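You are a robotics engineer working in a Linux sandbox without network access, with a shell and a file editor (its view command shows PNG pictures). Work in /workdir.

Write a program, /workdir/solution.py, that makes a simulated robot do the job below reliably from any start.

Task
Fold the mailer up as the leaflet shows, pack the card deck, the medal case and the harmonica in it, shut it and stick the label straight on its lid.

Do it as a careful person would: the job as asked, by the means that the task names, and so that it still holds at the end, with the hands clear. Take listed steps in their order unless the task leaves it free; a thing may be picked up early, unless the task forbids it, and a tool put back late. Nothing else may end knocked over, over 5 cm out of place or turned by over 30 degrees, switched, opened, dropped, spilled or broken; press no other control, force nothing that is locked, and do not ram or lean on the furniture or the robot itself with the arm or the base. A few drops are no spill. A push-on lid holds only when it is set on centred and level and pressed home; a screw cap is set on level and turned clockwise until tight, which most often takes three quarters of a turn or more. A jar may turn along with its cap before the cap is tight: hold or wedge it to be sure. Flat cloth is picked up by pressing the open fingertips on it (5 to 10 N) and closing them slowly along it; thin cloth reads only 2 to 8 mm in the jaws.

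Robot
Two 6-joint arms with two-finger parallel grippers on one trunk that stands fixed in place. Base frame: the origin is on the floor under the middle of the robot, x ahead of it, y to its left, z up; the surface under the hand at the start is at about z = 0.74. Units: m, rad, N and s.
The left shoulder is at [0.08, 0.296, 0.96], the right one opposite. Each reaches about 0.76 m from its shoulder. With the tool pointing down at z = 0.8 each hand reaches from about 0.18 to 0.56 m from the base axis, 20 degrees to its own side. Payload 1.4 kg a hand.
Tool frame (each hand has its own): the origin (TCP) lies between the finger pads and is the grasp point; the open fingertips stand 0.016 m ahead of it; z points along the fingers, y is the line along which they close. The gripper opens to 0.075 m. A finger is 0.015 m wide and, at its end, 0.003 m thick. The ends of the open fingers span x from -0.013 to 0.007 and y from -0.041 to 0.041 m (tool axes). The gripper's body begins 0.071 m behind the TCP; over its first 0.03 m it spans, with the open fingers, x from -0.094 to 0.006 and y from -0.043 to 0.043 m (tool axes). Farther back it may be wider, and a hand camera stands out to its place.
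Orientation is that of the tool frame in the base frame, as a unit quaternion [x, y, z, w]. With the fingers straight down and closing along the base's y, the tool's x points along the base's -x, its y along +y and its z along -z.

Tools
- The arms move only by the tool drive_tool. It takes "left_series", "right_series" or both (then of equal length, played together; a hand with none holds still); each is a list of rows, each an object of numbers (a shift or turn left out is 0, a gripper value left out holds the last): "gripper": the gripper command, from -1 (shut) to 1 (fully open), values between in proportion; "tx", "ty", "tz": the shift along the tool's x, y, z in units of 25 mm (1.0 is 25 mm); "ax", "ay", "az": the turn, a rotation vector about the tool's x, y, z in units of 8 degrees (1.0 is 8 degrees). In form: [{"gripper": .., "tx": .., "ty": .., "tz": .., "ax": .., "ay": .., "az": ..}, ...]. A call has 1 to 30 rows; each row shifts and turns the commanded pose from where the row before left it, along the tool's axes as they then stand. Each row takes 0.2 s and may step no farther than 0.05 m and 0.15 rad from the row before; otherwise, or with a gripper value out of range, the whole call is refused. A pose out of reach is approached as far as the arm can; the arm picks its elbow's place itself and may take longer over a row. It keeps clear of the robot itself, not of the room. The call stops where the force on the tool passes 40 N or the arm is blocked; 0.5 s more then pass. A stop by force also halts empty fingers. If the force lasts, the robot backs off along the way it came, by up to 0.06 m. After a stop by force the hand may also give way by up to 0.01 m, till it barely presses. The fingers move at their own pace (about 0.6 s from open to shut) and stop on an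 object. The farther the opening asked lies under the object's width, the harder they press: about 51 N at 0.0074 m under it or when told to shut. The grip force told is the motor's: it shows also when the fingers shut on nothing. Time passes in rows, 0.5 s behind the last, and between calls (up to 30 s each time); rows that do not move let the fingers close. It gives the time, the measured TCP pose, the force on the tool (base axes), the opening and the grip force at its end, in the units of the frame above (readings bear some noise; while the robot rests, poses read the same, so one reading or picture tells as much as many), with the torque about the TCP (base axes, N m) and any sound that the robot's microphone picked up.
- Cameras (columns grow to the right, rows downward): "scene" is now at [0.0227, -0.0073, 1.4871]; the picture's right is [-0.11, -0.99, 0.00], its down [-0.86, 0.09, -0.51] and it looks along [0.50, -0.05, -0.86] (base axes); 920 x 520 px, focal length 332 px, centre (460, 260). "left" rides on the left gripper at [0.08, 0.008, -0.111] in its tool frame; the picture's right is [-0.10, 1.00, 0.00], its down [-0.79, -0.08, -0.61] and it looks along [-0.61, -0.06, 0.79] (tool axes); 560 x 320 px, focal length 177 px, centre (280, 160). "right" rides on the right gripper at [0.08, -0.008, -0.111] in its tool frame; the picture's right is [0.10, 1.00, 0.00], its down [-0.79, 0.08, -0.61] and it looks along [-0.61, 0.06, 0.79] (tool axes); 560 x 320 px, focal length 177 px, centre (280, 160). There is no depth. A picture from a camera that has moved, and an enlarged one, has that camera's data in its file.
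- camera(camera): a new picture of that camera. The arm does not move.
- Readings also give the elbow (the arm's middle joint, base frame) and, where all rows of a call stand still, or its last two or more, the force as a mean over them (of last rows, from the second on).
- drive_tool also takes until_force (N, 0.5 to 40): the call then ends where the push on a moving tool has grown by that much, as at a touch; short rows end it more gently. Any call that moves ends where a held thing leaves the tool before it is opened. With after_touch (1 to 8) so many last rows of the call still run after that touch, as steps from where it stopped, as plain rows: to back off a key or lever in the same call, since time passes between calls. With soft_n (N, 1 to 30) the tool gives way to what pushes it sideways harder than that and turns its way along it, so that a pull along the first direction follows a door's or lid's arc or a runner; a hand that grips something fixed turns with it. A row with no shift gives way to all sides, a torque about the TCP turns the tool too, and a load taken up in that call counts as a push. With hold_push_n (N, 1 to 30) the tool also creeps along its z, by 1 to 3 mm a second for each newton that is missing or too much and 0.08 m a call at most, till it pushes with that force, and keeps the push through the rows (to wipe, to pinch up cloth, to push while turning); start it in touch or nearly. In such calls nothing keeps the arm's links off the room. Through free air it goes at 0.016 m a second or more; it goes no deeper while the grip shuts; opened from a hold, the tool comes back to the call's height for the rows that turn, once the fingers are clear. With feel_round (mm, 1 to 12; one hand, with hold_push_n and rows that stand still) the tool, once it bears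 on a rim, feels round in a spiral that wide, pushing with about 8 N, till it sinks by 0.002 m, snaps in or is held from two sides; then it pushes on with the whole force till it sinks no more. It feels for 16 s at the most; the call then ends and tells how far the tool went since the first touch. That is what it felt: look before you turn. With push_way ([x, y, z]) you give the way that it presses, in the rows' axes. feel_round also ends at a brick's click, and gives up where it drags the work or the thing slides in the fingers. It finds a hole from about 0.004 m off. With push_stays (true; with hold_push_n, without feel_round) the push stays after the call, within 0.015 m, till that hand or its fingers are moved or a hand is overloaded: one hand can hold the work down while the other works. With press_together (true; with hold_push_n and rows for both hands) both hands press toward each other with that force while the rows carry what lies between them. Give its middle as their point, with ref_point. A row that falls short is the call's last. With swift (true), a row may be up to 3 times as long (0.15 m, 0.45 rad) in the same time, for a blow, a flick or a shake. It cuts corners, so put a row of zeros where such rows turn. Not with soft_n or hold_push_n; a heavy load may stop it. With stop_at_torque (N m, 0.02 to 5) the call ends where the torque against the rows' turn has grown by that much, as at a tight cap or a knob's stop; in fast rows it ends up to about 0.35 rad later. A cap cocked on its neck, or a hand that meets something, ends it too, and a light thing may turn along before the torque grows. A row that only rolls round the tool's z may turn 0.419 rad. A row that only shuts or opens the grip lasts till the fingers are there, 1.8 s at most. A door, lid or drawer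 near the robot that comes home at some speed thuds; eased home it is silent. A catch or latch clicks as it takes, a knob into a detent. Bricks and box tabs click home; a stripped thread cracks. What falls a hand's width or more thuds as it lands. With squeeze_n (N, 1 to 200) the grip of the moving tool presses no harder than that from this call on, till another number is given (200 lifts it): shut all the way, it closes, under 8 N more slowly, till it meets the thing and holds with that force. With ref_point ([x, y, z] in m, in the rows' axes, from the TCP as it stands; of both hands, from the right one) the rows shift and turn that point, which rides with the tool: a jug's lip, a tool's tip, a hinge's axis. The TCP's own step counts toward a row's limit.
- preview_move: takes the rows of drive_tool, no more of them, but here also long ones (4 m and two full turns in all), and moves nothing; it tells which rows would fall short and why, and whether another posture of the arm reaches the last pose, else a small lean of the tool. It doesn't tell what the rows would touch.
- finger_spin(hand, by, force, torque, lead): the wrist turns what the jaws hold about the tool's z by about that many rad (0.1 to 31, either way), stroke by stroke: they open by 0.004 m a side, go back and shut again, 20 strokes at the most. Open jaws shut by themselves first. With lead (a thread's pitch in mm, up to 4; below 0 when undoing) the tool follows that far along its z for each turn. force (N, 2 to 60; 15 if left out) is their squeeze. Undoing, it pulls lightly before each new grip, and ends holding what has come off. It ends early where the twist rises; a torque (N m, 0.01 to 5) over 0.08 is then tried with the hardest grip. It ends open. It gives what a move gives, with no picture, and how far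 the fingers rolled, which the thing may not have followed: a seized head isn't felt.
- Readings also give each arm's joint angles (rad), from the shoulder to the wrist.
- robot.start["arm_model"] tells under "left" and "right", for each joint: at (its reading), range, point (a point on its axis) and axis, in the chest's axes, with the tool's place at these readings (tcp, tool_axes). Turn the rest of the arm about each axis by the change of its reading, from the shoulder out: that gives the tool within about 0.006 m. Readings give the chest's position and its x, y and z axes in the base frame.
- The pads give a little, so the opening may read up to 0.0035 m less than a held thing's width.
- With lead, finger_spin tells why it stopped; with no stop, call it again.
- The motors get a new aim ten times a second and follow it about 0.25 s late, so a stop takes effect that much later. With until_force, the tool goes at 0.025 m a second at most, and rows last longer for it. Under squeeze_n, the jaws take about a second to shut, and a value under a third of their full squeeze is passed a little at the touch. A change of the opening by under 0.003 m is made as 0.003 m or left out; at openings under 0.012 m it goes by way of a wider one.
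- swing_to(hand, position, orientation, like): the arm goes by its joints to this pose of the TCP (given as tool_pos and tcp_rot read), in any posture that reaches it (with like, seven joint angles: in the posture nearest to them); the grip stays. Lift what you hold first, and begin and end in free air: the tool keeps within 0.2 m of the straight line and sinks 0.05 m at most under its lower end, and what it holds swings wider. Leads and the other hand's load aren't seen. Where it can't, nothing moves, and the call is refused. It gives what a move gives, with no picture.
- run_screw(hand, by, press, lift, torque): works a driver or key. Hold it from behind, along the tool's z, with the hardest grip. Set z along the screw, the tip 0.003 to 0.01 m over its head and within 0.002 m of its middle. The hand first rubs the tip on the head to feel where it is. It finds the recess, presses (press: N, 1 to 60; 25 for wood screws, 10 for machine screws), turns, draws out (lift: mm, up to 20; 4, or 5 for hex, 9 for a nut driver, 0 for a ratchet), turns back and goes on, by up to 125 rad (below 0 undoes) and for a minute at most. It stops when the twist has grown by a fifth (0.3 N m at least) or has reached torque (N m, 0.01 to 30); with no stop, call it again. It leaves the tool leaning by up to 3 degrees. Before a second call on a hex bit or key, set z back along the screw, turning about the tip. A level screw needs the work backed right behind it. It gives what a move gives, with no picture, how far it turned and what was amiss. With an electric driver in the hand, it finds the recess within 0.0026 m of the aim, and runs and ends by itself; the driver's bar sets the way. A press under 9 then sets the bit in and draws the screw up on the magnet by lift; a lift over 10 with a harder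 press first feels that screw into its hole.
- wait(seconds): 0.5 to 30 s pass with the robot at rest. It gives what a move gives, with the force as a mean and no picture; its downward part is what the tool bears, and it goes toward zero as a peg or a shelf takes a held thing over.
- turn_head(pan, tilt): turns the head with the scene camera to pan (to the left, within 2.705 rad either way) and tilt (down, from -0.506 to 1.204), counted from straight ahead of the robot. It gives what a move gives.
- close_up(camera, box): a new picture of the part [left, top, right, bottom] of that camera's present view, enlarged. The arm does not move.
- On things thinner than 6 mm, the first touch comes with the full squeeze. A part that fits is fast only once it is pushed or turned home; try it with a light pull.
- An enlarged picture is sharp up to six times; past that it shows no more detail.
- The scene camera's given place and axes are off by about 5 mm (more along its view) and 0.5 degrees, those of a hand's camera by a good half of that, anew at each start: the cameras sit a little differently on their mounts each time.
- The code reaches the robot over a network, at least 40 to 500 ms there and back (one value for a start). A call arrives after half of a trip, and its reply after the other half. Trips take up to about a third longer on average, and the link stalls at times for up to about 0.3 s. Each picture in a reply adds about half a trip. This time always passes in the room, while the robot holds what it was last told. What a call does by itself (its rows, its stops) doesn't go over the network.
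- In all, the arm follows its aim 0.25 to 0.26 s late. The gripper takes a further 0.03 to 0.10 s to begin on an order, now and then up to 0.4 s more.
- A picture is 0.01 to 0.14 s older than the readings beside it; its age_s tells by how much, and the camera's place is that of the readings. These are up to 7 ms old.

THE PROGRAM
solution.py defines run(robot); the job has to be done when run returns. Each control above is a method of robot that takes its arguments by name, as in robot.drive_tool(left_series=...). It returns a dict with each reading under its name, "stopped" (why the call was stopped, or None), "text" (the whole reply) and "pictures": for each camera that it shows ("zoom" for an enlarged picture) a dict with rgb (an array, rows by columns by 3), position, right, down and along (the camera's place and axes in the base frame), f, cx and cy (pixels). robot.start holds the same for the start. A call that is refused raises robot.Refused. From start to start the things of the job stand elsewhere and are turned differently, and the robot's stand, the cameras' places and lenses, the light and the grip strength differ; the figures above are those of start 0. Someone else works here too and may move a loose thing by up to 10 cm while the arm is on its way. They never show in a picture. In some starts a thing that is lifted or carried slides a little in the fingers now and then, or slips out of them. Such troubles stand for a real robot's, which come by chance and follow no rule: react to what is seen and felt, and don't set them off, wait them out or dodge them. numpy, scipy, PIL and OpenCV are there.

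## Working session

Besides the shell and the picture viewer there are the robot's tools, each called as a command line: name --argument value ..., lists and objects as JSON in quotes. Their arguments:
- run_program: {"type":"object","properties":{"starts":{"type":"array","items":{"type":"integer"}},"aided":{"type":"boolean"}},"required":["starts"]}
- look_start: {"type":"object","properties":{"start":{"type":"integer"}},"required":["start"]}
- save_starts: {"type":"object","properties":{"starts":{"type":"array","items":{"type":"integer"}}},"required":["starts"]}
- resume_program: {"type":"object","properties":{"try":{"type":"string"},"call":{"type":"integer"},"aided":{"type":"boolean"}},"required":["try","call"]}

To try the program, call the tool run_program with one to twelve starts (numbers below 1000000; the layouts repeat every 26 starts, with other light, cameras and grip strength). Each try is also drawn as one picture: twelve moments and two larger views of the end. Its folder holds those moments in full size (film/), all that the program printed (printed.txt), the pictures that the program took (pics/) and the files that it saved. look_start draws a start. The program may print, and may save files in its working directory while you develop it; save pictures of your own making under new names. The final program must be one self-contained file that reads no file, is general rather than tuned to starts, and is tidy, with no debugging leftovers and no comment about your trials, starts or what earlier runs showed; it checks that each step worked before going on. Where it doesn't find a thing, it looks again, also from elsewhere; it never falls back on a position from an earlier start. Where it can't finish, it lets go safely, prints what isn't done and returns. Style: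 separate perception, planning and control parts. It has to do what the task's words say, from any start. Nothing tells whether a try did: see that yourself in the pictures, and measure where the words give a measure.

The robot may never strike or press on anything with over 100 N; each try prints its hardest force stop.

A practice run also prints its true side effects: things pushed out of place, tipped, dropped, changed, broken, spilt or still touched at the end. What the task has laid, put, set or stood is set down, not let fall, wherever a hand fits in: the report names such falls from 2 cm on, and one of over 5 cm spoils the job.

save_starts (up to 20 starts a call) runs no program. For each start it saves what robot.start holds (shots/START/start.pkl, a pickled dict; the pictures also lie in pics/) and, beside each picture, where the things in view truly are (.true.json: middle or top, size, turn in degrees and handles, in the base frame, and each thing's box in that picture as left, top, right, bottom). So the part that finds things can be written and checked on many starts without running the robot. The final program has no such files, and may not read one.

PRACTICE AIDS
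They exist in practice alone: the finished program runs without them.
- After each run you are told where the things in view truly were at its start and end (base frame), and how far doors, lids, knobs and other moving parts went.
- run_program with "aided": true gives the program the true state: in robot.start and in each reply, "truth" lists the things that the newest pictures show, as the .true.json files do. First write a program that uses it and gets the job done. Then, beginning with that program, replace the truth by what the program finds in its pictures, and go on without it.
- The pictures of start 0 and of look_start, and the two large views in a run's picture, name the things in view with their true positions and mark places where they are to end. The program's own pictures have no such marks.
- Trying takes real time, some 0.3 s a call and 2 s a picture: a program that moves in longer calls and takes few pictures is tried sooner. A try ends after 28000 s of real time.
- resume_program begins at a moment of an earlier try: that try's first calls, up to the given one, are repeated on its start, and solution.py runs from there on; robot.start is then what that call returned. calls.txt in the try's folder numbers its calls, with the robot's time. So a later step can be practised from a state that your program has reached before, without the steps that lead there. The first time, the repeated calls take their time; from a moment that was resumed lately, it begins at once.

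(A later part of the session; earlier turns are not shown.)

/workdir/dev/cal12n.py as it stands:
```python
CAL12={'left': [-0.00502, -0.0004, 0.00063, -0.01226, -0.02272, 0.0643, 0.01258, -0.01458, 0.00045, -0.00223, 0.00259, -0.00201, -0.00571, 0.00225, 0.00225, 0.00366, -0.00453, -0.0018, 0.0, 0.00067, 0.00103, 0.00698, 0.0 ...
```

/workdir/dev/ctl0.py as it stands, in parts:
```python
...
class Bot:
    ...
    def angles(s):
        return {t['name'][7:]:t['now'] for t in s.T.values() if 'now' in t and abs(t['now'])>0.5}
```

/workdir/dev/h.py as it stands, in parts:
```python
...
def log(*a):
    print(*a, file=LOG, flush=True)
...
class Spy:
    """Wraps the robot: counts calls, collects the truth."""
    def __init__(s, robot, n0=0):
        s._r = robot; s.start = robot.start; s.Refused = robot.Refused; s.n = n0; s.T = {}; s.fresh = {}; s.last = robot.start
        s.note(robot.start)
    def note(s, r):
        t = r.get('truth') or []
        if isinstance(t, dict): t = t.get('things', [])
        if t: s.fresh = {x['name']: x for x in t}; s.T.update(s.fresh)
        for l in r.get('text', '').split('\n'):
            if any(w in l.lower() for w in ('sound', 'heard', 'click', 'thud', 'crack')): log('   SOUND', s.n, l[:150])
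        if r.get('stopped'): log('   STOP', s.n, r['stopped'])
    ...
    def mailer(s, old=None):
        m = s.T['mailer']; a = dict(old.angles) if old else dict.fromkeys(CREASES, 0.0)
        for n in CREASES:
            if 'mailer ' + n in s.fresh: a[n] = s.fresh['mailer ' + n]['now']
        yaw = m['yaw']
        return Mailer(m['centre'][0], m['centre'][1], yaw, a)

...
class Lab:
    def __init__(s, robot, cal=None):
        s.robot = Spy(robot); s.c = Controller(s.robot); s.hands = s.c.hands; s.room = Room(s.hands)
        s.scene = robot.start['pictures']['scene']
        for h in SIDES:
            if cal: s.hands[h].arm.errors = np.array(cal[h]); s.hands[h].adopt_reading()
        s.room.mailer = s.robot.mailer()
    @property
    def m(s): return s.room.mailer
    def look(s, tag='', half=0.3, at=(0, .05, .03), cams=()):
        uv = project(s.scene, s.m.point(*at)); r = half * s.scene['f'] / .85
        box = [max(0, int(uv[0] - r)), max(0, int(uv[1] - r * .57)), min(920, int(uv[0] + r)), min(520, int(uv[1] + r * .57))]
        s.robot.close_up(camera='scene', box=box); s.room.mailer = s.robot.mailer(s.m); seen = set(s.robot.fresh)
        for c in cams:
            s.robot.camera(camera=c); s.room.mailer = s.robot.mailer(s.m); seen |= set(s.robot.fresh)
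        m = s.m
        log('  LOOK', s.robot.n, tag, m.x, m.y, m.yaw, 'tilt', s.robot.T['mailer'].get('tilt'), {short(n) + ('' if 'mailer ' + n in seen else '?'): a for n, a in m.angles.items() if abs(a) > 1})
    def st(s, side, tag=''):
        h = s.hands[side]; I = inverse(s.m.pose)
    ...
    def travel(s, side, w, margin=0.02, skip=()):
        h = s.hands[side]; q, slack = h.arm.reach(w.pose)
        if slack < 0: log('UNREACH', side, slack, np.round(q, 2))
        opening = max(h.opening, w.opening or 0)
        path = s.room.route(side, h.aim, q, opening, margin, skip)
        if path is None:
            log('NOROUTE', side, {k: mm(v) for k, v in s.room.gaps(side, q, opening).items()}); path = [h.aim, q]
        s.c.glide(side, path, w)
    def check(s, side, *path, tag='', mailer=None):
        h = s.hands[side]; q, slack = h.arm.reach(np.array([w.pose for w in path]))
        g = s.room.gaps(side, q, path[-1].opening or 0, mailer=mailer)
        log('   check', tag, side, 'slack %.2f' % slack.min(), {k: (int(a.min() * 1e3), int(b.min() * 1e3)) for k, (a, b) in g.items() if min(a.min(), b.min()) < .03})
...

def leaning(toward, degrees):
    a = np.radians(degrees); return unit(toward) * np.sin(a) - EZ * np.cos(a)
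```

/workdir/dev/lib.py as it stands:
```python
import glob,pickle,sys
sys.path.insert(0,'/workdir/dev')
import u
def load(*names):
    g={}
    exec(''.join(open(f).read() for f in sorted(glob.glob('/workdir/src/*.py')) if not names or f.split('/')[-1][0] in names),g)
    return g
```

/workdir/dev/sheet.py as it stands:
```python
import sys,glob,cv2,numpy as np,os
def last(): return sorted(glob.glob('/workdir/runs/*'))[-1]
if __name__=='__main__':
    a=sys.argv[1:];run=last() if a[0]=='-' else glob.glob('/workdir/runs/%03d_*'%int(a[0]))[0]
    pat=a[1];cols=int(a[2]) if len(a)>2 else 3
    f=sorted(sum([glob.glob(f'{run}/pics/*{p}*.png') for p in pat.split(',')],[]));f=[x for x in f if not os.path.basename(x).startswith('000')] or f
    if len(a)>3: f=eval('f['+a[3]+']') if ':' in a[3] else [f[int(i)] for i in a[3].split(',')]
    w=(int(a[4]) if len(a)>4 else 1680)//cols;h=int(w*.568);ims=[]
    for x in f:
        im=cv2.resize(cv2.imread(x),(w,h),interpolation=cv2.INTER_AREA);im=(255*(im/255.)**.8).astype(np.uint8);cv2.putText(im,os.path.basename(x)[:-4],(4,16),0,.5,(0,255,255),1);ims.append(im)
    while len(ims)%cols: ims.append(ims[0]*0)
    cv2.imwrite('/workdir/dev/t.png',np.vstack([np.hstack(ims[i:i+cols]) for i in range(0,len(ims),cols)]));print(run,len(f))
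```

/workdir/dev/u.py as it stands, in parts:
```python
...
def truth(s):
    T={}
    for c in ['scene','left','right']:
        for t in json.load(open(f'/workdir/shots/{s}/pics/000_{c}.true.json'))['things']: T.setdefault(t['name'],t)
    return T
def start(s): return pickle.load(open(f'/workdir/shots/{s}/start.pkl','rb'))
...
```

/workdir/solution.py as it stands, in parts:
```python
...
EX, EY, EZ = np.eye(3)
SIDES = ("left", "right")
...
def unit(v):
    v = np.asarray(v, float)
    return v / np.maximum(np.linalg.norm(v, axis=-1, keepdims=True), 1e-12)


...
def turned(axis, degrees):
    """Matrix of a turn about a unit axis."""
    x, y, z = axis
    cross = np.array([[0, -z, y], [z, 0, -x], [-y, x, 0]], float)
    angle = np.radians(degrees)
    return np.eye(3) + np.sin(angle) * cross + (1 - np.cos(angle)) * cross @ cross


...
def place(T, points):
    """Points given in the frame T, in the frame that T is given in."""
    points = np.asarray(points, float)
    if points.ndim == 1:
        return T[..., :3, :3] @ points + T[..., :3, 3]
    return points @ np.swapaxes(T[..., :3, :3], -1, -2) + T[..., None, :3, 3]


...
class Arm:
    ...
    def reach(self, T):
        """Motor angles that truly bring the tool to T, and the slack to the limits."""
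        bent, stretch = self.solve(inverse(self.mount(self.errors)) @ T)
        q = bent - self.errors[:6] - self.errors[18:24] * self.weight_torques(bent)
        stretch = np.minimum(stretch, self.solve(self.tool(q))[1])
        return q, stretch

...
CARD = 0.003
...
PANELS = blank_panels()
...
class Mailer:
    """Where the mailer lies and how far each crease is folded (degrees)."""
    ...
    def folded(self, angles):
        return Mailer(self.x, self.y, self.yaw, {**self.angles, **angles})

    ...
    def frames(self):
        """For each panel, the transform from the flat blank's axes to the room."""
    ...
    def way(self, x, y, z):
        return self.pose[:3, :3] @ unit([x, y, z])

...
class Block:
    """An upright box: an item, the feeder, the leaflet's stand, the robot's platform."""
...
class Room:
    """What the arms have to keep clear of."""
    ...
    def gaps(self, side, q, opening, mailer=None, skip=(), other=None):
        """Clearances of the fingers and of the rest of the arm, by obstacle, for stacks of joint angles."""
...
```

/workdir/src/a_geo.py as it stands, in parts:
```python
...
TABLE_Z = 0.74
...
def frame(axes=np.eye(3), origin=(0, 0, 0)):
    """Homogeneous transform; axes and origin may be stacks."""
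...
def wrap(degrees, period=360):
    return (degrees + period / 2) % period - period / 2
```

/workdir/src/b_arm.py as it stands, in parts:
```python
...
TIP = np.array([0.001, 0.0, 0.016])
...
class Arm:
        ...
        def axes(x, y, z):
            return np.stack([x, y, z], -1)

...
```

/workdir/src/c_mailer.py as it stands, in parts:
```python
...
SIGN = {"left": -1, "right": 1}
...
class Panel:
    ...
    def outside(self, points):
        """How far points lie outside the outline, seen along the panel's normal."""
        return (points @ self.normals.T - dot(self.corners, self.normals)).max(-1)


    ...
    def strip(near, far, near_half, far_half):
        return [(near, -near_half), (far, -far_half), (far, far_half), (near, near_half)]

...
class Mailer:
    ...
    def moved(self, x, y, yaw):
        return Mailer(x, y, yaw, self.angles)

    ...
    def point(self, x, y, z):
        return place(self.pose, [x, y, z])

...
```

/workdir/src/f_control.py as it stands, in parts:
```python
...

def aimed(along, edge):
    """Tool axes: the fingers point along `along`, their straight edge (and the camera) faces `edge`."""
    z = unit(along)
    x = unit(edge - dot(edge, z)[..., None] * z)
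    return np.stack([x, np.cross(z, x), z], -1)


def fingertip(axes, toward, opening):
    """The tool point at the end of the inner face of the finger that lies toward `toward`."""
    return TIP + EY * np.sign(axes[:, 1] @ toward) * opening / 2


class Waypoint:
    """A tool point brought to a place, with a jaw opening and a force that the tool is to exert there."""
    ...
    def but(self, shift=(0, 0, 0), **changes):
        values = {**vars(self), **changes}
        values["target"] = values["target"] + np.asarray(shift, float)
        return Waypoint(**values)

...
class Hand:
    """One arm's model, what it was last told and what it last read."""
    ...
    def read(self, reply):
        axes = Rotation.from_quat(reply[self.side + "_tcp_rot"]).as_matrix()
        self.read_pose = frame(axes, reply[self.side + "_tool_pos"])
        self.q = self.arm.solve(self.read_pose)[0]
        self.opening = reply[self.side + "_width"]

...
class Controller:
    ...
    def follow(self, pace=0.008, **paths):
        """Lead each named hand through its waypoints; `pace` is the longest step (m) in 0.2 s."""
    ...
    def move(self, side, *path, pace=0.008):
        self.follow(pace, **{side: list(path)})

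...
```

```bash
cd /workdir/dev; python3 - <<'E'
from u import *
for s in range(26):
    T=truth(s)
    f=lambda n:(' %.2f %5.2f %4d'%(*T[n]['centre'][:2],T[n]['yaw'])) if n in T else ' '*16
    print('%2d'%s,'M',f('mailer'),'| F',f('label feeder'),'| L',f('label'),'| D',f('card deck'),'| Md',f('medal case'),'| H',f('harmonica'))
E
```

```text
 0 M  0.51  0.15 -164 | F  0.52 -0.26 -114 | L  0.49 -0.24 -114 | D  0.41  0.36 -161 | Md  0.61  0.40  -10 | H  0.44 -0.41  -82
 1 M  0.41 -0.02  -50 | F  0.49 -0.35  -73 | L  0.46 -0.36  -73 | D  0.52  0.40 -108 | Md  0.64  0.28  101 | H  0.35 -0.29  -45
 2 M  0.37 -0.08  -68 | F                  | L  0.56 -0.47  -71 | D  0.37  0.32   80 | Md  0.56  0.20   -4 | H  0.34 -0.37 -158
 3 M  0.33 -0.07 -108 | F                  | L  0.35 -0.48 -103 | D  0.41  0.39  166 | Md  0.49  0.22  -22 | H  0.24 -0.43  170
 4 M  0.27 -0.22 -108 | F  0.52 -0.50  -87 | L  0.48 -0.51  -87 | D  0.49  0.13 -155 | Md  0.26  0.17   31 | H  0.35 -0.52 -121
 5 M  0.39 -0.14  -57 | F                  | L  0.61 -0.36 -108 | D  0.33  0.30   21 | Md  0.50  0.21  -28 | H  0.30 -0.48  169
 6 M  0.43  0.13 -141 | F                  | L  0.46 -0.32  -88 | D  0.48  0.39   -5 | Md  0.28  0.30 -149 | H  0.31 -0.38  -93
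 7 M  0.37 -0.01   56 | F                  | L  0.45 -0.47  -80 | D  0.39  0.44  118 | Md  0.51  0.29  -82 | H  0.36 -0.41 -129
 8 M  0.44  0.10  129 | F                  | L  0.57 -0.25  -86 | D  0.43  0.48  -61 | Md  0.42  0.33  180 | H  0.36 -0.33   55
 9 M  0.39  0.09 -128 | F                  | L  0.62 -0.27  -63 | D  0.43  0.40 -117 | Md  0.62  0.30  122 | H  0.37 -0.17 -123
10 M  0.31  0.14 -116 | F                  | L  0.45 -0.20 -107 | D  0.24  0.38  -27 | Md  0.51  0.39  -79 | H  0.34 -0.23   99
11 M  0.40  0.03  -59 | F                  | L  0.63 -0.39  -52 | D  0.37  0.38  123 | Md  0.69  0.24   52 | H  0.39 -0.29 -121
12 M  0.41  0.03  -87 | F                  | L  0.52 -0.32  -88 | D  0.47  0.44 -139 | Md  0.60  0.33 -174 | H  0.30 -0.27 -151
13 M  0.42  0.13 -144 | F                  | L  0.49 -0.30  -92 | D  0.29  0.34   21 | Md  0.39  0.48 -148 | H  0.38 -0.33 -113
14 M  0.38 -0.00 -111 | F                  | L  0.62 -0.43  -86 | D  0.55  0.35 -173 | Md  0.43  0.30 -116 | H  0.40 -0.30   69
15 M  0.42 -0.07   63 | F  0.44 -0.38 -105 | L  0.41 -0.37 -105 | D  0.29  0.42  114 | Md  0.65  0.24  -25 | H  0.24 -0.35   91
16 M  0.42 -0.10   19 | F  0.38 -0.38  -72 | L  0.35 -0.39  -72 | D  0.50  0.30  123 | Md  0.37  0.26 -137 | H  0.26 -0.37  -60
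17 M  0.46 -0.08   29 | F                  | L  0.48 -0.35  -61 | D  0.53  0.36  -14 | Md  0.40  0.33  162 | H  0.44 -0.49   -6
18 M  0.32 -0.05  -93 | F                  | L  0.43 -0.46  -50 | D  0.47  0.26 -178 | Md  0.39  0.38 -110 | H  0.60 -0.23 -115
19 M  0.40  0.08 -134 | F                  | L  0.57 -0.34  -52 | D  0.31  0.28  -95 | Md  0.38  0.45   -8 | H  0.25 -0.30  162
20 M  0.42 -0.07  -25 | F                  | L  0.51 -0.47  -63 | D  0.23  0.30   -8 | Md  0.42  0.29  -88 | H  0.38 -0.45  109
21 M  0.46  0.10  -49 | F                  | L  0.62 -0.18  -99 | D  0.37  0.54  -80 | Md  0.52  0.43  175 | H  0.35 -0.31  -46
22 M  0.41 -0.00  -27 | F  0.42 -0.38  -79 | L  0.38 -0.39  -79 | D  0.48  0.47  120 | Md  0.37  0.39  160 | H  0.60 -0.26  151
23 M  0.38  0.03  -49 | F                  | L  0.60 -0.34 -126 | D  0.29  0.30   61 | Md  0.50  0.36 -169 | H  0.33 -0.45  170
24 M  0.42 -0.19  -74 | F                  | L  0.63 -0.42  -78 | D  0.64  0.07  131 | Md  0.40  0.36  161 | H  0.54 -0.54  106
25 M  0.49  0.09  -56 | F  0.43 -0.28  -92 | L  0.39 -0.28  -92 | D  0.57  0.43  -10 | Md  0.40  0.40  145 | H  0.42 -0.45  166
```

```bash
cd /workdir
python3 - <<'E'
import re
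s=open('/workdir/dev/h.py').read()
s=s.replace('''def leaning(toward, degrees):
    a = np.radians(degrees); return unit(toward) * np.sin(a) - EZ * np.cos(a)
''','')
s=s.replace('''        s.room.mailer = s.robot.mailer()
''','''        if 'STATE' in globals():
            st = pickle.loads(base64.b64decode(STATE)); s.robot.n = st['n']; s.scene = st['scene']; s.room.mailer = Mailer(*st['m']); s.robot.T = st['T']
            for h in SIDES:
                d = st[h]; d['goal'] = Waypoint(**d['goal']); vars(s.hands[h]).update(d)
        else: s.room.mailer = s.robot.mailer()
        s.blocks()
    def blocks(s):
        T = s.robot.T
        if 'label' in T and 'feeder' not in s.room.blocks:
            a = np.radians(T['label']['yaw']); s.room.blocks['feeder'] = Block(np.array([*T['label']['centre'][:2], .7775]) + .02 * np.array([-np.sin(a), np.cos(a), 0]), T['label']['yaw'], (.12, .155, .075))
        for n in ('card deck', 'medal case', 'harmonica'):
            if n in T: s.room.blocks[n] = Block(T[n]['centre'], T[n]['yaw'], T[n]['size'])
    def save(s, name):
        st = {'n': s.robot.n, 'scene': {k: v for k, v in s.scene.items() if k != 'rgb'}, 'm': (s.m.x, s.m.y, s.m.yaw, s.m.angles), 'T': s.robot.T}
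        for h in SIDES:
            H = s.hands[h]; st[h] = dict(command=H.command, aim=H.aim, lead=H.lead, goal=vars(H.goal))
        pickle.dump(st, open(f'cp_{name}.pkl', 'wb')); log('CHECKPOINT', name, s.robot.n)
''')
s=s.replace('''        s.robot = Spy(robot); s.c''','''        if 'arm_model' not in robot.start: robot.start['arm_model'] = ARM_MODEL
        s.robot = Spy(robot); s.c''')
s=s.replace("s.scene = robot.start['pictures']['scene']","s.scene = robot.start['pictures'].get('scene')")
s=s.replace("m = s.m\n        log('  LOOK'","m = s.m; s.blocks()\n        log('  LOOK'")
open('/workdir/dev/h.py','w').write(s)
s=open('/workdir/src/f_control.py').read()
s=s.replace('''def aimed(along, edge):''','''def leaning(toward, degrees):
    """Straight down, leant by so many degrees toward a level direction."""
    return unit(toward) * np.sin(np.radians(degrees)) - EZ * np.cos(np.radians(degrees))


def aimed(along, edge):''')
open('/workdir/src/f_control.py','w').write(s)
E
cat > dev/mk <<'E'
#!/usr/bin/env python3
# usage: dev/mk exp [start] [run:checkpoint] -> solution.py, then a dry run
import sys,glob,base64,os,pickle
os.chdir('/workdir');sys.path.insert(0,'dev');import u
a=sys.argv[1:];S=a[1] if len(a)>1 else '12'
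src=''.join(open(f).read() for f in sorted(glob.glob('src/*.py'))+['dev/cal12n.py','dev/h.py'])
if len(a)>2:
    r,c=a[2].split(':');f=glob.glob('runs/%03d_*/cp_%s.pkl'%(int(r),c))[0];b=open(f,'rb').read()
    src+='\nSTATE=%r\nARM_MODEL=%r\n'%(base64.b64encode(b).decode(),u.start(abs(int(S))%26)['arm_model']);print('resume',os.path.dirname(f),'call',pickle.loads(b)['n'])
for e in a[0].split('+'): src+='\n'+open(f'exp/{e}.py').read()
open('solution.py','w').write(src);os.system('python3 dev/fake.py '+S)
E
cat > exp/prim.py <<'E'
YIELD = 1.2
def scoop(m, crease, panel, edge, steps, camera, tilt=0, opening=.04, moment=.22):
    """steps: (angle, lean, depth, axial force)"""
    path = []; P = PANELS[crease]; inward = -(m.frames()[P.parent][:3, :3] @ P.outward)
    for angle, lean, depth, axial in steps:
        F = m.folded({crease: angle}).frames(); T = F[panel]; R = F[crease][:3, :3]
        corner = place(T, [*edge, -CARD / 2]); along, normal = R @ P.outward, R @ EZ
        lever = (corner - place(F[crease], P.hinge)) @ along
        z = leaning(inward, lean); A = aimed(z, camera) @ turned(EY, -tilt)
        tip = corner + z * depth if lean + angle < 90 else corner - along * depth
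        path.append(Waypoint(A, tip, fingertip(A, -inward, opening), opening, normal * moment * min(1, angle / 14) / lever - along * axial))
    return path
def ramp(rows, step=8):
    rows = np.array(rows, float); a = np.linspace(rows[0, 0], rows[-1, 0], int(abs(rows[-1, 0] - rows[0, 0]) / step) + 2)
    return np.array([np.interp(a, rows[:, 0], rows[:, j]) for j in range(rows.shape[1])]).T
E
cat > dev/q1.py <<'E'
import sys;sys.path.insert(0,'/workdir/dev')
from lib import *
import numpy as np
g=load();exec(open('/workdir/exp/prim.py').read(),g);globals().update(g)
st=u.start(12);hands={s:Hand(st,s) for s in SIDES};room=Room(hands)
for yaw in (-40,-30,-20,0):
  for c in ((.38,-.03),(.38,.03)):
    m=Mailer(*c,yaw)
    for leans in ((15,30,45,45,30),(15,20,30,30,20)):
      for tilt in (0,15):
        steps=ramp([(a,l,0,0) for a,l in zip((0,30,60,90,140),leans)],20)
        p=scoop(m,'back wall','tuck flap',(-.04,.3135),steps,m.way(-1,0,0),tilt)
        q,sl=hands['left'].arm.reach(np.array([w.pose for w in p]))
        print(yaw,c,leans,tilt,np.round(sl,2),np.round(room.gaps('left',q,.04,skip=['arm'])['trunk'][1].min(),2))
print(np.round(p[0].axes,2))
E
python3 dev/q1.py
```

```text
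-40 (0.38, -0.03) (15, 30, 45, 45, 30) 0 [-0.4  -0.8  -1.07 -1.13 -0.87 -0.55 -0.4   0.05  0.31] 0.06
-40 (0.38, -0.03) (15, 30, 45, 45, 30) 15 [ 0.44  0.02 -0.26 -0.39 -0.41  0.02  0.34  0.59  0.8 ] 0.06
-40 (0.38, -0.03) (15, 20, 30, 30, 20) 0 [-0.4  -0.58 -0.71 -0.78 -0.64 -0.46 -0.36 -0.04  0.18] 0.05
-40 (0.38, -0.03) (15, 20, 30, 30, 20) 15 [ 0.44  0.25  0.05 -0.13 -0.06  0.11  0.31  0.5   0.68] 0.05
-40 (0.38, 0.03) (15, 30, 45, 45, 30) 0 [-0.36 -0.79 -1.06 -1.08 -0.75 -0.66 -0.24  0.12  0.4 ] 0.07
-40 (0.38, 0.03) (15, 30, 45, 45, 30) 15 [ 0.41 -0.1  -0.34 -0.48 -0.54 -0.09  0.26  0.57  0.83] 0.08
-40 (0.38, 0.03) (15, 20, 30, 30, 20) 0 [-0.36 -0.53 -0.64 -0.67 -0.55 -0.54 -0.15  0.11  0.34] 0.06
-40 (0.38, 0.03) (15, 20, 30, 30, 20) 15 [ 0.41  0.21 -0.02 -0.19 -0.11  0.07  0.3   0.53  0.74] 0.08
-30 (0.38, -0.03) (15, 30, 45, 45, 30) 0 [ 0.37 -0.03 -0.39 -0.52 -0.54 -0.27  0.02  0.23  0.38] 0.06
-30 (0.38, -0.03) (15, 30, 45, 45, 30) 15 [0.84 0.5  0.22 0.07 0.14 0.34 0.56 0.72 0.85] 0.05
-30 (0.38, -0.03) (15, 20, 30, 30, 20) 0 [ 0.37  0.12 -0.14 -0.42 -0.45 -0.25 -0.09  0.05  0.13] 0.06
-30 (0.38, -0.03) (15, 20, 30, 30, 20) 15 [0.84 0.59 0.39 0.23 0.23 0.32 0.44 0.56 0.68] 0.04
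-30 (0.38, 0.03) (15, 30, 45, 45, 30) 0 [ 0.33 -0.12 -0.44 -0.6  -0.65 -0.31  0.01  0.27  0.49] 0.07
-30 (0.38, 0.03) (15, 30, 45, 45, 30) 15 [ 0.77  0.4   0.09 -0.09 -0.02  0.2   0.48  0.71  0.9 ] 0.08
-30 (0.38, 0.03) (15, 20, 30, 30, 20) 0 [ 0.33  0.08 -0.17 -0.4  -0.35 -0.19 -0.    0.19  0.37] 0.06
-30 (0.38, 0.03) (15, 20, 30, 30, 20) 15 [0.77 0.52 0.3  0.14 0.14 0.26 0.43 0.6  0.77] 0.07
-20 (0.38, -0.03) (15, 30, 45, 45, 30) 0 [ 0.64  0.34  0.08 -0.08 -0.05  0.11  0.28  0.39  0.39] 0.07
-20 (0.38, -0.03) (15, 30, 45, 45, 30) 15 [1.06 0.74 0.5  0.37 0.44 0.6  0.74 0.82 0.89] 0.05
-20 (0.38, -0.03) (15, 20, 30, 30, 20) 0 [ 0.64  0.41  0.2   0.03 -0.01  0.03  0.09  0.13 -0.  ] 0.07
-20 (0.38, -0.03) (15, 20, 30, 30, 20) 15 [1.06 0.81 0.59 0.44 0.42 0.48 0.54 0.6  0.65] 0.04
-20 (0.38, 0.03) (15, 30, 45, 45, 30) 0 [ 0.59  0.26 -0.02 -0.21 -0.18 -0.01  0.23  0.42  0.57] 0.07
-20 (0.38, 0.03) (15, 30, 45, 45, 30) 15 [0.98 0.64 0.36 0.2  0.25 0.45 0.66 0.82 0.95] 0.08
-20 (0.38, 0.03) (15, 20, 30, 30, 20) 0 [ 0.59  0.35  0.14 -0.03 -0.07  0.01  0.14  0.26  0.38] 0.07
-20 (0.38, 0.03) (15, 20, 30, 30, 20) 15 [0.98 0.72 0.5  0.34 0.33 0.41 0.53 0.65 0.77] 0.06
0 (0.38, -0.03) (15, 30, 45, 45, 30) 0 [0.95 0.75 0.53 0.44 0.5  0.63 0.67 0.64 0.32] 0.07
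0 (0.38, -0.03) (15, 30, 45, 45, 30) 15 [0.64 0.74 0.86 0.79 0.87 0.97 0.97 0.93 0.88] 0.05
0 (0.38, -0.03) (15, 20, 30, 30, 20) 0 [ 0.95  0.77  0.54  0.41  0.37  0.39  0.36  0.22 -0.23] 0.08
0 (0.38, -0.03) (15, 20, 30, 30, 20) 15 [0.64 0.74 0.84 0.71 0.68 0.69 0.66 0.61 0.33] 0.05
0 (0.38, 0.03) (15, 30, 45, 45, 30) 0 [0.97 0.65 0.4  0.26 0.31 0.49 0.61 0.67 0.69] 0.08
0 (0.38, 0.03) (15, 30, 45, 45, 30) 15 [0.7  0.83 0.71 0.6  0.69 0.85 0.93 0.97 0.99] 0.07
0 (0.38, 0.03) (15, 20, 30, 30, 20) 0 [0.97 0.69 0.46 0.31 0.28 0.33 0.38 0.4  0.4 ] 0.08
0 (0.38, 0.03) (15, 20, 30, 30, 20) 15 [0.7  0.8  0.75 0.61 0.59 0.64 0.67 0.7  0.72] 0.06
[[-0.97  0.    0.26]
 [-0.07  0.97 -0.25]
 [-0.25 -0.26 -0.93]]
```

```bash
cd /workdir; cat >> exp/prim.py <<'E'

def poking(hand, points, lean=20):
    out = unit((points - hand.arm.base) * [1, 1, 0])
    return aimed(leaning(out, lean), -out)

def plan_drag(room, m, goal, edge_x=.2):
    turn = wrap(goal.yaw - m.yaw); n = int(max(abs(turn) / 5, np.hypot(goal.x - m.x, goal.y - m.y) / .02)) + 1
    stages = [m.moved(m.x + (goal.x - m.x) * t, m.y + (goal.y - m.y) * t, m.yaw + turn * t) for t in np.linspace(0, 1, n + 1)]
    grid = np.array([(x, y, 0) for x in np.arange(-.225, .23, .045) for y in np.arange(-.12, .31, .04)])
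    F = m.frames(); flat = [k for k in PANELS if F[k][2, 2] > .998 and F[k][2, 3] < TABLE_Z + .02]
    spots = grid[np.min([PANELS[k].outside(grid) for k in flat], 0) < -.014]
    tracks = np.stack([place(s.pose, spots) for s in stages], 1)
    lasts, wrists = {}, {}
    for side, hand in room.hands.items():
        A = poking(hand, tracks); q, slack = hand.arm.reach(frame(A, tracks - A @ TIP).reshape(-1, 4, 4))
        q = q.reshape(len(spots), -1, 6); ok = (slack.reshape(len(spots), -1) > .3) & (tracks[..., 0] > edge_x + .015)
        for k, s in enumerate(stages):
            live = ok[:, :k + 1].all(1)
            if live.any():
                g = room.gaps(side, q[live, k], 0, mailer=s, skip=flat + ['arm']); g.pop('table')
                ok[live, k] = np.min([np.minimum(*p) for p in g.values()], 0) > .015
        lasts[side] = np.cumprod(ok, 1).sum(1) - 1; wrists[side] = q
    pairs = [(min(lasts['left'][i], lasts['right'][j]), np.linalg.norm(spots[i] - spots[j]), i, j) for i in range(len(spots)) for j in range(len(spots))]
    for last, span, i, j in sorted((p for p in pairs if p[0] > 0 and p[1] > .14), key=lambda p: (-p[0], abs(p[1] - .24))):
        if all(np.minimum(*room.gaps('left', wrists['left'][i, k], 0, skip=['mailer'], other=(wrists['right'][j, k], 0))['arm']) > .035 for k in (0, last // 2, last)):
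            return {'left': tracks[i, :last + 1], 'right': tracks[j, :last + 1]}, last == n

def drag(b, goal, N=6, mu=.45):
    for attempt in range(6):
        m = b.m
        if np.hypot(m.x - goal.x, m.y - goal.y) < .012 and abs(wrap(m.yaw - goal.yaw)) < 4: return
        tracks, whole = plan_drag(b.room, m, goal)
        log('   check drag', whole, {s: (np.round(t[0], 2), np.round(t[-1], 2)) for s, t in tracks.items()})
        W = {s: [Waypoint(poking(b.hands[s], p), p, opening=0, force=-N * EZ + mu * N * d) for p, d in zip(t, unit(np.r_[[[0, 0, 0]], np.diff(t, axis=0)]))] for s, t in tracks.items()}
        for s in SIDES: b.travel(s, W[s][0].but(.025 * EZ, force=0 * EZ))
        b.c.follow(.008, **{s: [W[s][0].but(force=0 * EZ), W[s][0]] for s in SIDES})
        for s in SIDES: b.st(s, 'down')
        b.c.follow(.012, **W)
        for s in SIDES: b.st(s, 'dragged')
        b.c.follow(.008, **{s: [W[s][-1].but(force=-N * EZ), W[s][-1].but(force=0 * EZ), W[s][-1].but(.04 * EZ, force=0 * EZ)] for s in SIDES})
        b.look('drag')
        if 'DRY' in globals(): b.room.mailer = m.moved(goal.x, goal.y, goal.yaw); return

def park(b, side):
    p = np.array([.25, .33 * -SIGN[side], .92]); h = b.hands[side]
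    b.travel(side, Waypoint(poking(h, p, 10), p))
def press(b, side, w, N, push=(0, 0, 0)):
    b.check(side, w, tag='hold'); b.travel(side, w.but(-.025 * w.axes[:, 2])); b.c.move(side, w, w.but(force=-N * EZ + push), pace=.008); b.st(side, 'hold')
def release(b, side, back=.04):
    h = b.hands[side]; w = h.goal.but(target=place(h.pose, h.goal.point), force=0 * EZ)
    b.c.move(side, w.but(.003 * EZ), w.but(-back * w.axes[:, 2]), pace=.012)
def assume(b, **a):
    if 'DRY' in globals(): b.room.mailer = b.m.folded({k.replace('_', ' '): v for k, v in a.items()})
def dry_look(b):
    if 'DRY' in globals(): b.look = lambda *a, **k: None
E
cat > exp/back1.py <<'E'
def run(robot):
    b = Lab(robot, CAL12); c = b.c; dry_look(b)
    for s in SIDES: park(b, s)
    drag(b, Mailer(.38, .0, -25)); b.save('dragged')
    m = b.m; P, H = 'left', 'right'
    hold = Waypoint(aimed(leaning(m.way(.3, 1, 0), 35), m.way(-1, -1, 0)), m.point(.0, -.02, .0015), opening=0)
    press(b, H, hold, 14, m.way(0, 1, 0) * 1.5)
    path = scoop(m, 'back wall', 'tuck flap', (-.03, .3135), ramp([(0, 15, 0, 3.5), (20, 20, 0, 3.5), (50, 25, 0, 3)], 3), m.way(-1, 0, 0), 18)
    b.check(P, *path); out = m.way(0, 1, 0); w = path[0].but(force=0 * EZ)
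    b.travel(P, w.but(out * .009 + .02 * EZ))
    c.move(P, w.but(out * .009), w.but(out * .009, force=-1.5 * EZ), pace=.006); b.st(P, 'down')
    c.move(P, w.but(force=-1 * EZ), w.but(force=-1 * EZ - out * 4), pace=.005); b.st(P, 'push')
    c.move(P, *path[:6], pace=.01); b.st(P, 'lift'); b.look(cams=[P])
    c.move(P, *path[6:], pace=.015); b.st(P, 'lift'); b.look(cams=[P])
    c.move(P, path[-1].but(force=0 * EZ), path[-1].but(out * .05, force=0 * EZ), path[-1].but(out * .12, force=0 * EZ), pace=.015); b.look('rest'); assume(b, back_wall=20)
    b.save('flicked')
    m = b.m; a = m.angles['back wall']
    path = scoop(m, 'back wall', 'tuck flap', (-.03, .3135), ramp([(a, 30, .018, 0), (60, 35, .02, 0), (115, 35, .025, 0)], 5), m.way(-1, 0, 0), 18, .05)
    b.check(P, *path); w = path[0].but(force=0 * EZ)
    b.travel(P, w.but(out * .02)); c.move(P, w); b.st(P, 'under'); b.look(cams=[P])
    k = len(path) // 2
    c.move(P, *path[:k], pace=.015); b.st(P, 'mid'); b.look(cams=[P])
    c.move(P, *path[k:], pace=.015); b.st(P, 'end'); b.look(cams=[H]); b.st(H)
    b.save('upright')
E
dev/mk prim+back1
```

```text
   check drag True {'left': (array([0.57, 0.09, 0.74]), array([0.41, 0.16, 0.74])), 'right': (array([ 0.42, -0.1 ,  0.74]), array([ 0.5 , -0.06,  0.74]))}
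   check hold right slack 0.90 {'table': (0, 52), 'mailer': (-2, 49)}
   check  left slack 0.38 {'table': (-1, 76), 'mailer': (0, 79)}
   check  left slack 0.39 {'mailer': (0, 62), 'arm': (3, 67)}
 rows 280
```

```bash
cd /workdir; sed -i 's/(115, 35, .025, 0)/(108, 35, .025, 0)/; s/leaning(m.way(.3, 1, 0), 35)/leaning(m.way(.3, 1, 0), 42)/' exp/back1.py; dev/mk prim+back1
```

```text
   check drag True {'left': (array([0.57, 0.09, 0.74]), array([0.41, 0.16, 0.74])), 'right': (array([ 0.42, -0.1 ,  0.74]), array([ 0.5 , -0.06,  0.74]))}
   check hold right slack 0.77 {'table': (0, 36), 'mailer': (-2, 34)}
   check  left slack 0.38 {'table': (-1, 76), 'mailer': (0, 79)}
   check  left slack 0.39 {'mailer': (0, 62)}
 rows 278
```

run_program --starts '[12]' --aided true

```text
start 12: the program ran to its end; ended at 107 s after 55 calls; force stops 0; side effects: keepsake box is still touched; picture: runs/020_start12/film.png
truly, at the start (base frame, m): mailer middle [0.41, 0.033, 0.741], turned -87.0 degrees; card deck middle [0.47, 0.441, 0.748], turned -139.0 degrees; mailer inside top [0.414, 0.033, 0.743], turned -87.0 degrees; medal case middle [0.597, 0.334, 0.748], turned -174.0 degrees; harmonica middle [0.296, -0.266, 0.748], turned -151.0 degrees; label middle [0.524, -0.319, 0.815], turned -88.0 degrees; mailer left front ear middle [0.31, 0.15, 0.741], turned to -0.0 degrees (shut 90.0, open 0.0); mailer left wall top middle [0.402, 0.208, 0.741], turned to 0.0 degrees (shut 90.0, open 0.0); mailer left inner wall middle [0.4, 0.247, 0.741], turned to 0.0 degrees (shut 90.0, open 0.0); mailer left outer wall middle [0.403, 0.168, 0.741], turned to -0.0 degrees (shut 90.0, open 0.0); mailer right front ear middle [0.321, -0.093, 0.741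], turned to -0.0 degrees (shut 90.0, open 0.0); mailer front wall middle [0.315, 0.029, 0.741], turned to -0.0 degrees (shut 90.0, open 0.0); mailer left back ear middle [0.498, 0.159, 0.741], turned to 0.0 degrees (shut 90.0, open 0.0); mailer right outer wall middle [0.416, -0.102, 0.741], turned to -0.0 degrees (shut 90.0, open 0.0); mailer right wall top middle [0.418, -0.142, 0.741], turned to 0.0 degrees (shut 90.0, open 0.0); mailer back wall middle [0.505, 0.037, 0.741], turned to -0.0 degrees (shut 90.0, open 0.0)
truly, at the end (base frame, m): mailer middle [0.383, 0.002, 0.741], turned -28.0 degrees; card deck middle [0.47, 0.441, 0.748], turned -139.0 degrees; mailer inside top [0.385, 0.006, 0.743], turned -28.0 degrees; medal case middle [0.597, 0.334, 0.748], turned -174.0 degrees; harmonica middle [0.296, -0.266, 0.748], turned -151.0 degrees; label middle [0.524, -0.319, 0.815], turned -88.0 degrees; mailer front wall middle [0.338, -0.082, 0.742], turned to 0.0 degrees (shut 90.0, open 0.0); mailer back wall middle [0.427, 0.087, 0.743], turned to 2.0 degrees (shut 90.0, open 0.0); mailer left front ear middle [0.231, -0.024, 0.742], turned to 0.0 degrees (shut 90.0, open 0.0); mailer left outer wall middle [0.263, 0.066, 0.741], turned to 0.0 degrees (shut 90.0, open 0.0); mailer right front ear middle [0.446, -0.138, 0.742], turned to 0.0 degrees (shut 90.0, open 0.0); mailer right outer wall middle [0.502, -0.061, 0.741], turned to -0.0 degrees (shut 90.0, open 0.0); mailer left back ear middle [0.319, 0.142, 0.743], turned to 0.0 degrees (shut 90.0, open 0.0); mailer left wall top middle [0.228, 0.084, 0.742], turned to -0.0 degrees (shut 90.0, open 0.0); mailer right back ear middle [0.534, 0.029, 0.743], turned to 0.0 degrees (shut 90.0, open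 0.0); mailer right wall top middle [0.537, -0.079, 0.742], turned to 0.1 degrees (shut 90.0, open 0.0)
truly, parts that move: mailer left front ear turns from 90 (shut) to 0 (open) degrees: -0 at the start, -0 to -0 on the way, 0 at the end; mailer left wall top turns from 90 (shut) to 0 (open) degrees: 0 at the start, 0 to 0 on the way, -0 at the end; mailer left inner wall turns from 90 (shut) to 0 (open) degrees: 0 at the start, 0 to 0 on the way, 0 at the end; mailer left outer wall turns from 90 (shut) to 0 (open) degrees: -0 at the start, -0 to -0 on the way, 0 at the end; mailer right front ear turns from 90 (shut) to 0 (open) degrees: -0 at the start, -0 to -0 on the way, 0 at the end; mailer front wall turns from 90 (shut) to 0 (open) degrees: -0 at the start, -0 to -0 on the way, 0 at the end; mailer left back ear turns from 90 (shut) to 0 (open) degrees: 0 at the start, 0 to 0 on the way, 0 at the end; mailer right outer wall turns from 90 (shut) to 0 (open) degrees: -0 at the start, -0 to -0 on the way, -0 at the end
```

```bash
cd /workdir; dev/lg; python3 dev/sheet.py - zoom,left,right 4 : 1400
```

```text
/workdir/runs/020_start12
  5 down       l at=[-44.1 156.5   0.7] miss=[-0.9  3.5 -0.7] F=[ 0.3  0.7 -7.6] Fr=[-3.1 -6.2 -7. ] w=0.0
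  5 down       r at=[134.9  -0.4   1.8] miss=[ 0.1  0.4 -1.8] F=[-0.4  0.3 -7.9] Fr=[ 0.6  0.2 -7.7] w=0.0
  6 dragged    l at=[-129.4    6.3    1. ] miss=[-1.6 -2.6 -1. ] F=[-0.5 -3.6 -4.1] Fr=[-1.4 -4.4 -4.4] w=0.0
  6 dragged    r at=[92.6 85.8  1.8] miss=[ 2.2  1.7 -1.8] F=[-2.4  1.  -5.8] Fr=[-3.9  4.8 -6.5] w=0.0
  LOOK 8 drag 0.387 0.032 -48.0 tilt 0 {}
 11 down       l at=[-45.7 159.2   1.1] miss=[ 0.7  0.8 -1.1] F=[ 0.3  0.3 -7.4] Fr=[-2.7 -0.9 -7.1] w=0.0
 11 down       r at=[-46.3 -82.8   0.9] miss=[ 1.3  2.8 -0.9] F=[-0.3  0.8 -8.8] Fr=[-0.5 -0.4 -9. ] w=0.0
 12 dragged    l at=[-80.3 103.6   1.2] miss=[-4.6 -0.5 -1.2] F=[-2.3 -2.7 -4.1] Fr=[-3.4 -3.2 -4. ] w=0.0
 12 dragged    r at=[   6.3 -114.3    1.6] miss=[ 2.7 -3.5 -1.6] F=[ 2.8 -1.8 -5.3] Fr=[ 2.6 -2.1 -4.3] w=0.0
  LOOK 14 drag 0.38 0.007 -34.0 tilt 0 {}
 17 down       l at=[-46.3 159.8   0.9] miss=[ 1.3  0.2 -0.9] F=[ 0.5  0.1 -7.7] Fr=[-0.4 -0.4 -8.7] w=0.0
 17 down       r at=[-46.  -80.7   1.3] miss=[ 1.   0.7 -1.3] F=[-0.2  0.8 -9. ] Fr=[ 0.3  1.  -9.5] w=0.0
 18 dragged    l at=[-58.8 145.7   0.8] miss=[-6.7 -0.5 -0.8] F=[-3.3 -2.  -4.1] Fr=[-3.  -2.3 -3.1] w=0.0
 18 dragged    r at=[-30.2 -89.8   1.8] miss=[ 2.1 -2.1 -1.8] F=[ 2.7 -1.7 -5.9] Fr=[ 1.9 -2.3 -6.9] w=0.0
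  LOOK 20 drag 0.38 0.002 -30.0 tilt 0 {}
 23 down       l at=[-46.  160.4   0.7] miss=[ 1.  -0.4 -0.7] F=[ 0.5  0.  -7.9] Fr=[ 3.5  0.1 -7.6] w=0.0
 23 down       r at=[-45.9 -81.6   1.1] miss=[ 0.9  1.6 -1.1] F=[-0.   0.7 -8.7] Fr=[ 0.5  2.1 -8.7] w=0.0
 24 dragged    l at=[-52.5 154.5   0.8] miss=[-5.2 -0.8 -0.8] F=[-3.6 -1.6 -3.7] Fr=[-4.5 -0.2 -5. ] w=0.0
 24 dragged    r at=[-38.  -84.7   1.9] miss=[ 1.1 -0.7 -1.9] F=[ 2.5 -1.6 -5.7] Fr=[ 2.3 -1.6 -4.5] w=0.0
  LOOK 26 drag 0.381 0.001 -29.0 tilt 0 {}
 29 down       l at=[-46.2 158.5   0.8] miss=[ 1.2  1.5 -0.8] F=[ 0.2  0.1 -7.1] Fr=[-0.9 -0.2 -9.9] w=0.0
 29 down       r at=[-45.4 -81.    1.3] miss=[ 0.4  1.  -1.3] F=[-0.1  0.7 -8.6] Fr=[ 0.3  2.1 -8.9] w=0.0
 30 dragged    l at=[-52.  154.6   1. ] miss=[-4.4  0.5 -1. ] F=[-3.4 -1.2 -4.3] Fr=[-6.1 -1.7 -4. ] w=0.0
 30 dragged    r at=[-41.1 -83.    1.7] miss=[ 1.4 -1.3 -1.7] F=[ 2.3 -2.1 -5. ] Fr=[ 1.4 -1.9 -6.6] w=0.0
  LOOK 32 drag 0.381 0.0 -28.0 tilt 0 {}
CHECKPOINT dragged 32
 34 hold       r at=[  0.7 -21.6   1.7] miss=[-0.7  1.6 -0.2] F=[ -0.2   2.7 -15.4] Fr=[ -0.5   4.  -16.5] w=0.0
 36 down       l at=[-30.8 322.4   0. ] miss=[ 0.8  0.1 -1.5] F=[ 0.2 -0.2 -2.3] Fr=[ 0.   0.1 -4.3] w=39.8
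 37 push       l at=[-31.1 313.4   0.5] miss=[ 1.1  0.1 -2. ] F=[ 0.  -4.2 -0.4] Fr=[ 1.3 -3.4 -1.1] w=40.3
 38 lift       l at=[-31.1 305.7  60.8] miss=[ 1.1 -0.2  2.4] F=[-0.4 -3.6  2.8] Fr=[ 0.7 -2.9 -0.3] w=40.3
  LOOK 40  0.383 0.002 -28.0 tilt 0 {'BW': 7.4, 'LID': 7.8, 'TF': 2.8}
 41 lift       l at=[-36.8 206.8 190. ] miss=[ 5.9 14.3  4. ] F=[-0.3  0.1  2.3] Fr=[1.1 0.6 1.7] w=40.1
  LOOK 43  0.383 0.002 -28.0 tilt 0 {'BW': 2.1, 'LID?': 7.8, 'TF?': 2.8}
  LOOK 45 rest 0.383 0.002 -28.0 tilt 0 {'BW': 2.1, 'LID?': 7.8, 'TF?': 2.8}
CHECKPOINT flicked 45
 47 under      l at=[-30.2 286.3  16.8] miss=[ 0.2 15.1  3.2] F=[-4.   3.3 12.9] Fr=[-2.1 -1.4  0.8] w=49.9
  LOOK 49  0.383 0.002 -28.0 tilt 0 {'BW': 2.0}
 50 mid        l at=[-31.7 169.5 194.1] miss=[ 1.7 19.7  0.7] F=[-4.6  5.1 12.4] Fr=[-1.4 -2.  -0.2] w=49.9
  LOOK 52  0.383 0.002 -28.0 tilt 0 {'BW': 2.0}
 53 end        l at=[-32.1 -55.3 203.1] miss=[ 2.1 18.9  5.2] F=[-2.6  4.9  6.6] Fr=[-0.1 -0.2 -0.8] w=49.9
  LOOK 55  0.383 0.002 -28.0 tilt 0 {'BW': 2.0}
 55            r at=[ -0.1 -24.1   1.8] miss=[-0.7  1.3 -0.3] F=[ -0.3   2.5 -15.3] Fr=[ -0.6   4.5 -17.2] w=0.0
CHECKPOINT upright 55
/workdir/runs/020_start12 16
```

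View /workdir/dev/t.png

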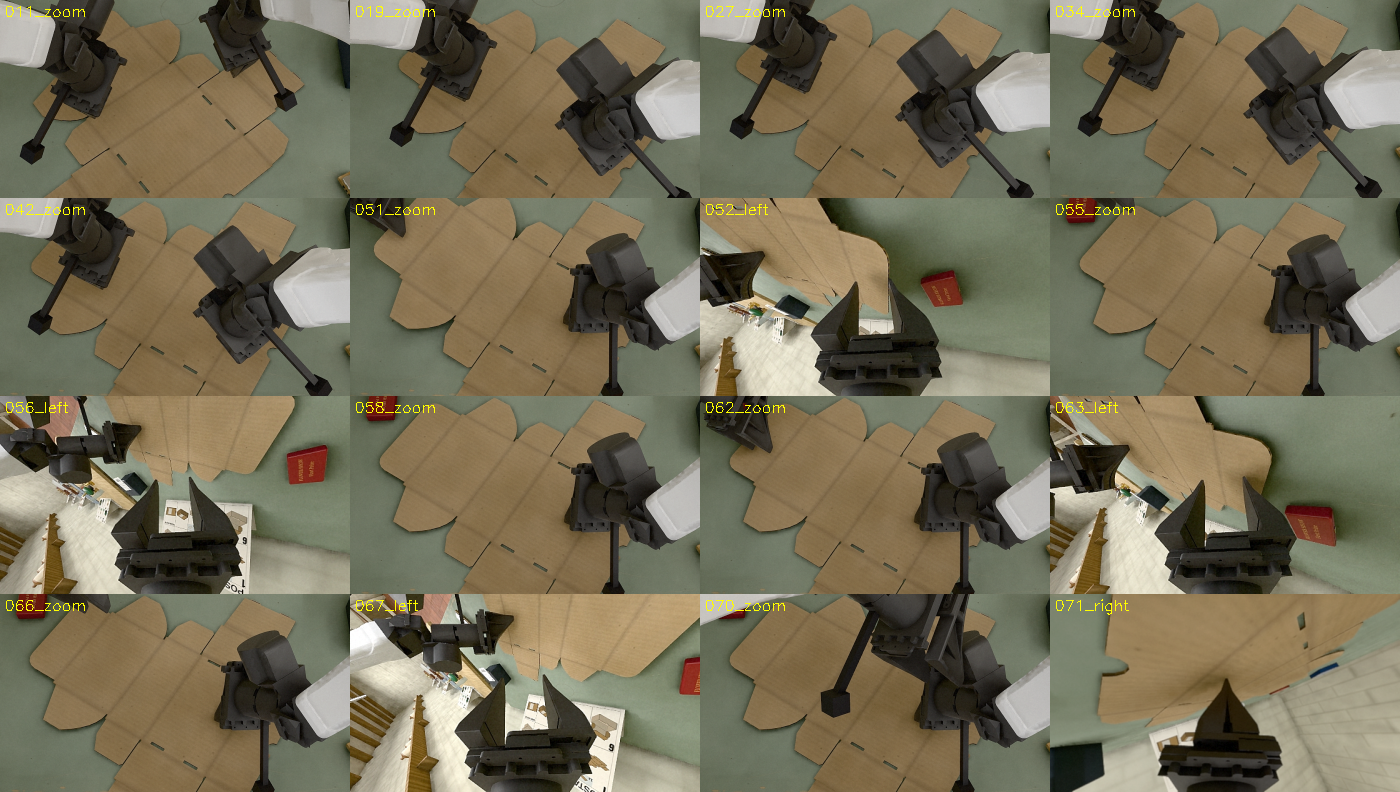

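```bash
cd /workdir; python3 - <<'E'
s=open('dev/h.py').read()
s=s.replace("""            if any(w in l.lower() for w in ('sound', 'heard', 'click', 'thud', 'crack')): log('   SOUND', s.n, l[:150])""","""            if l.strip() and not l.startswith(('time', 'left_', 'right_', 'chest', 'head pan')) and l[:40] not in s.seen:
                log('   TEXT', s.n, l[:300])
                if 'pic' in l: s.seen.add(l[:40])""")
s=s.replace("s.last = robot.start\n","s.last = robot.start; s.seen = set()\n")
open('dev/h.py','w').write(s)
s=open('exp/prim.py').read()
s=s.replace("abs(p[1] - .24)","-p[1]").replace("p[1] > .14","p[1] > .28").replace("N=6, mu=.45","N=8, mu=.55").replace("< .012 and abs(wrap(m.yaw - goal.yaw)) < 4","< .015 and abs(wrap(m.yaw - goal.yaw)) < 6")
s=s.replace("def scoop(m, crease, panel, edge, steps, camera, tilt=0, opening=.04, moment=.22):","def scoop(m, crease, panel, edge, steps, camera, tilt=0, opening=.04, moment=.22, skew=0):")
s=s.replace("z = leaning(inward, lean); A = aimed(z, camera) @ turned(EY, -tilt)","z = leaning(inward, lean); A = turned(normal, skew) @ aimed(z, camera) @ turned(EY, -tilt)")
open('exp/prim.py','w').write(s)
E
cat > exp/back2.py <<'E'
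def run(robot):
    b = Lab(robot, CAL12); c = b.c; dry_look(b)
    for s in SIDES: park(b, s)
    drag(b, Mailer(.37, .0, -52)); b.save('dragged')
    m = b.m; P, H = 'left', 'right'
    hold = Waypoint(aimed(leaning(m.way(-.2, 1, 0), 45), m.way(1, 0, 0)), m.point(.04, -.035, .0015), opening=0)
    press(b, H, hold, 14, m.way(0, 1, 0) * 1.5)
    E = (-.104, .234)
    path = scoop(m, 'back wall', 'left lid wing', E, ramp([(0, 15, 0, 3.5), (20, 15, 0, 3.5), (55, 15, 0, 3)], 3), m.way(-1, 0, 0), 33)
    b.check(P, *path); out = m.way(0, 1, 0); w = path[0].but(force=0 * EZ)
    b.travel(P, w.but(out * .009 + .02 * EZ))
    c.move(P, w.but(out * .009), w.but(out * .009, force=-1.5 * EZ), pace=.006); b.st(P, 'down')
    c.move(P, w.but(force=-1 * EZ), w.but(force=-1 * EZ - out * 4), pace=.005); b.st(P, 'push')
    c.move(P, *path[:6], pace=.01); b.st(P, 'lift'); b.look(cams=[P])
    c.move(P, *path[6:12], pace=.01); b.st(P, 'lift'); b.look(cams=[P])
    c.move(P, *path[12:], pace=.01); b.st(P, 'lift'); b.look(cams=[P])
    c.move(P, path[-1].but(force=0 * EZ), path[-1].but(out * .05, force=0 * EZ), path[-1].but(out * .09, force=0 * EZ), pace=.015); b.st(P, 'away'); b.look('rest', cams=[P]); assume(b, back_wall=22)
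    b.save('flicked')
    m = b.m; a = m.angles['back wall']
    steps = ramp([(a, 25, .018, 0), (60, 25, .02, 0), (100, 25, .022, 0), (138, 15, .022, 0), (172, 0, .022, 0)], 5)
    path = scoop(m, 'back wall', 'left lid wing', E, steps, m.way(-1, 0, 0), 33, .04)
    b.check(P, *path); w = path[0].but(force=0 * EZ)
    b.travel(P, w.but(out * .02)); c.move(P, w); b.st(P, 'under'); b.look(cams=[P])
    k = int(np.searchsorted(steps[:, 0], 80)); k2 = int(np.searchsorted(steps[:, 0], 138))
    b.check(H, hold, mailer=m.folded({'back wall': 140}))
    c.move(P, *path[:k], pace=.015); b.st(P, 'mid'); b.look(cams=[P])
    c.move(P, *path[k:k2], pace=.015); b.st(P, 'end'); b.look(cams=[H]); b.st(H)
    b.save('over')
    h = b.hands[H]; w = h.goal.but(force=0 * EZ); c.move(H, w.but(.004 * EZ), w.but(.004 * EZ - .14 * w.axes[:, 2]), pace=.015); b.look('released')
    c.move(P, *path[k2:], pace=.01); b.st(P, 'flat'); b.look(cams=[P])
    c.move(P, *[w.but(force=0 * EZ) for w in path[:k - 3:-1]], pace=.015); b.look('rest', cams=[P])
    b.save('back')
E
dev/mk prim+back2
```

```text
   check drag True {'left': (array([0.48, 0.17, 0.74]), array([0.35, 0.16, 0.74])), 'right': (array([ 0.38, -0.19,  0.74]), array([ 0.48, -0.2 ,  0.74]))}
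   check hold right slack 0.47 {'table': (1, 37), 'platform': (98, -4), 'mailer': (-1, 34)}
   check  left slack 0.81 {'table': (-2, 49), 'mailer': (0, 74)}
   check  left slack 0.53 {'table': (22, 70), 'platform': (-8, -49), 'mailer': (-2, 49), 'arm': (22, 34)}
   check  right slack 0.47 {'table': (1, 37), 'platform': (98, -4), 'mailer': (-1, -38)}
 rows 311
```

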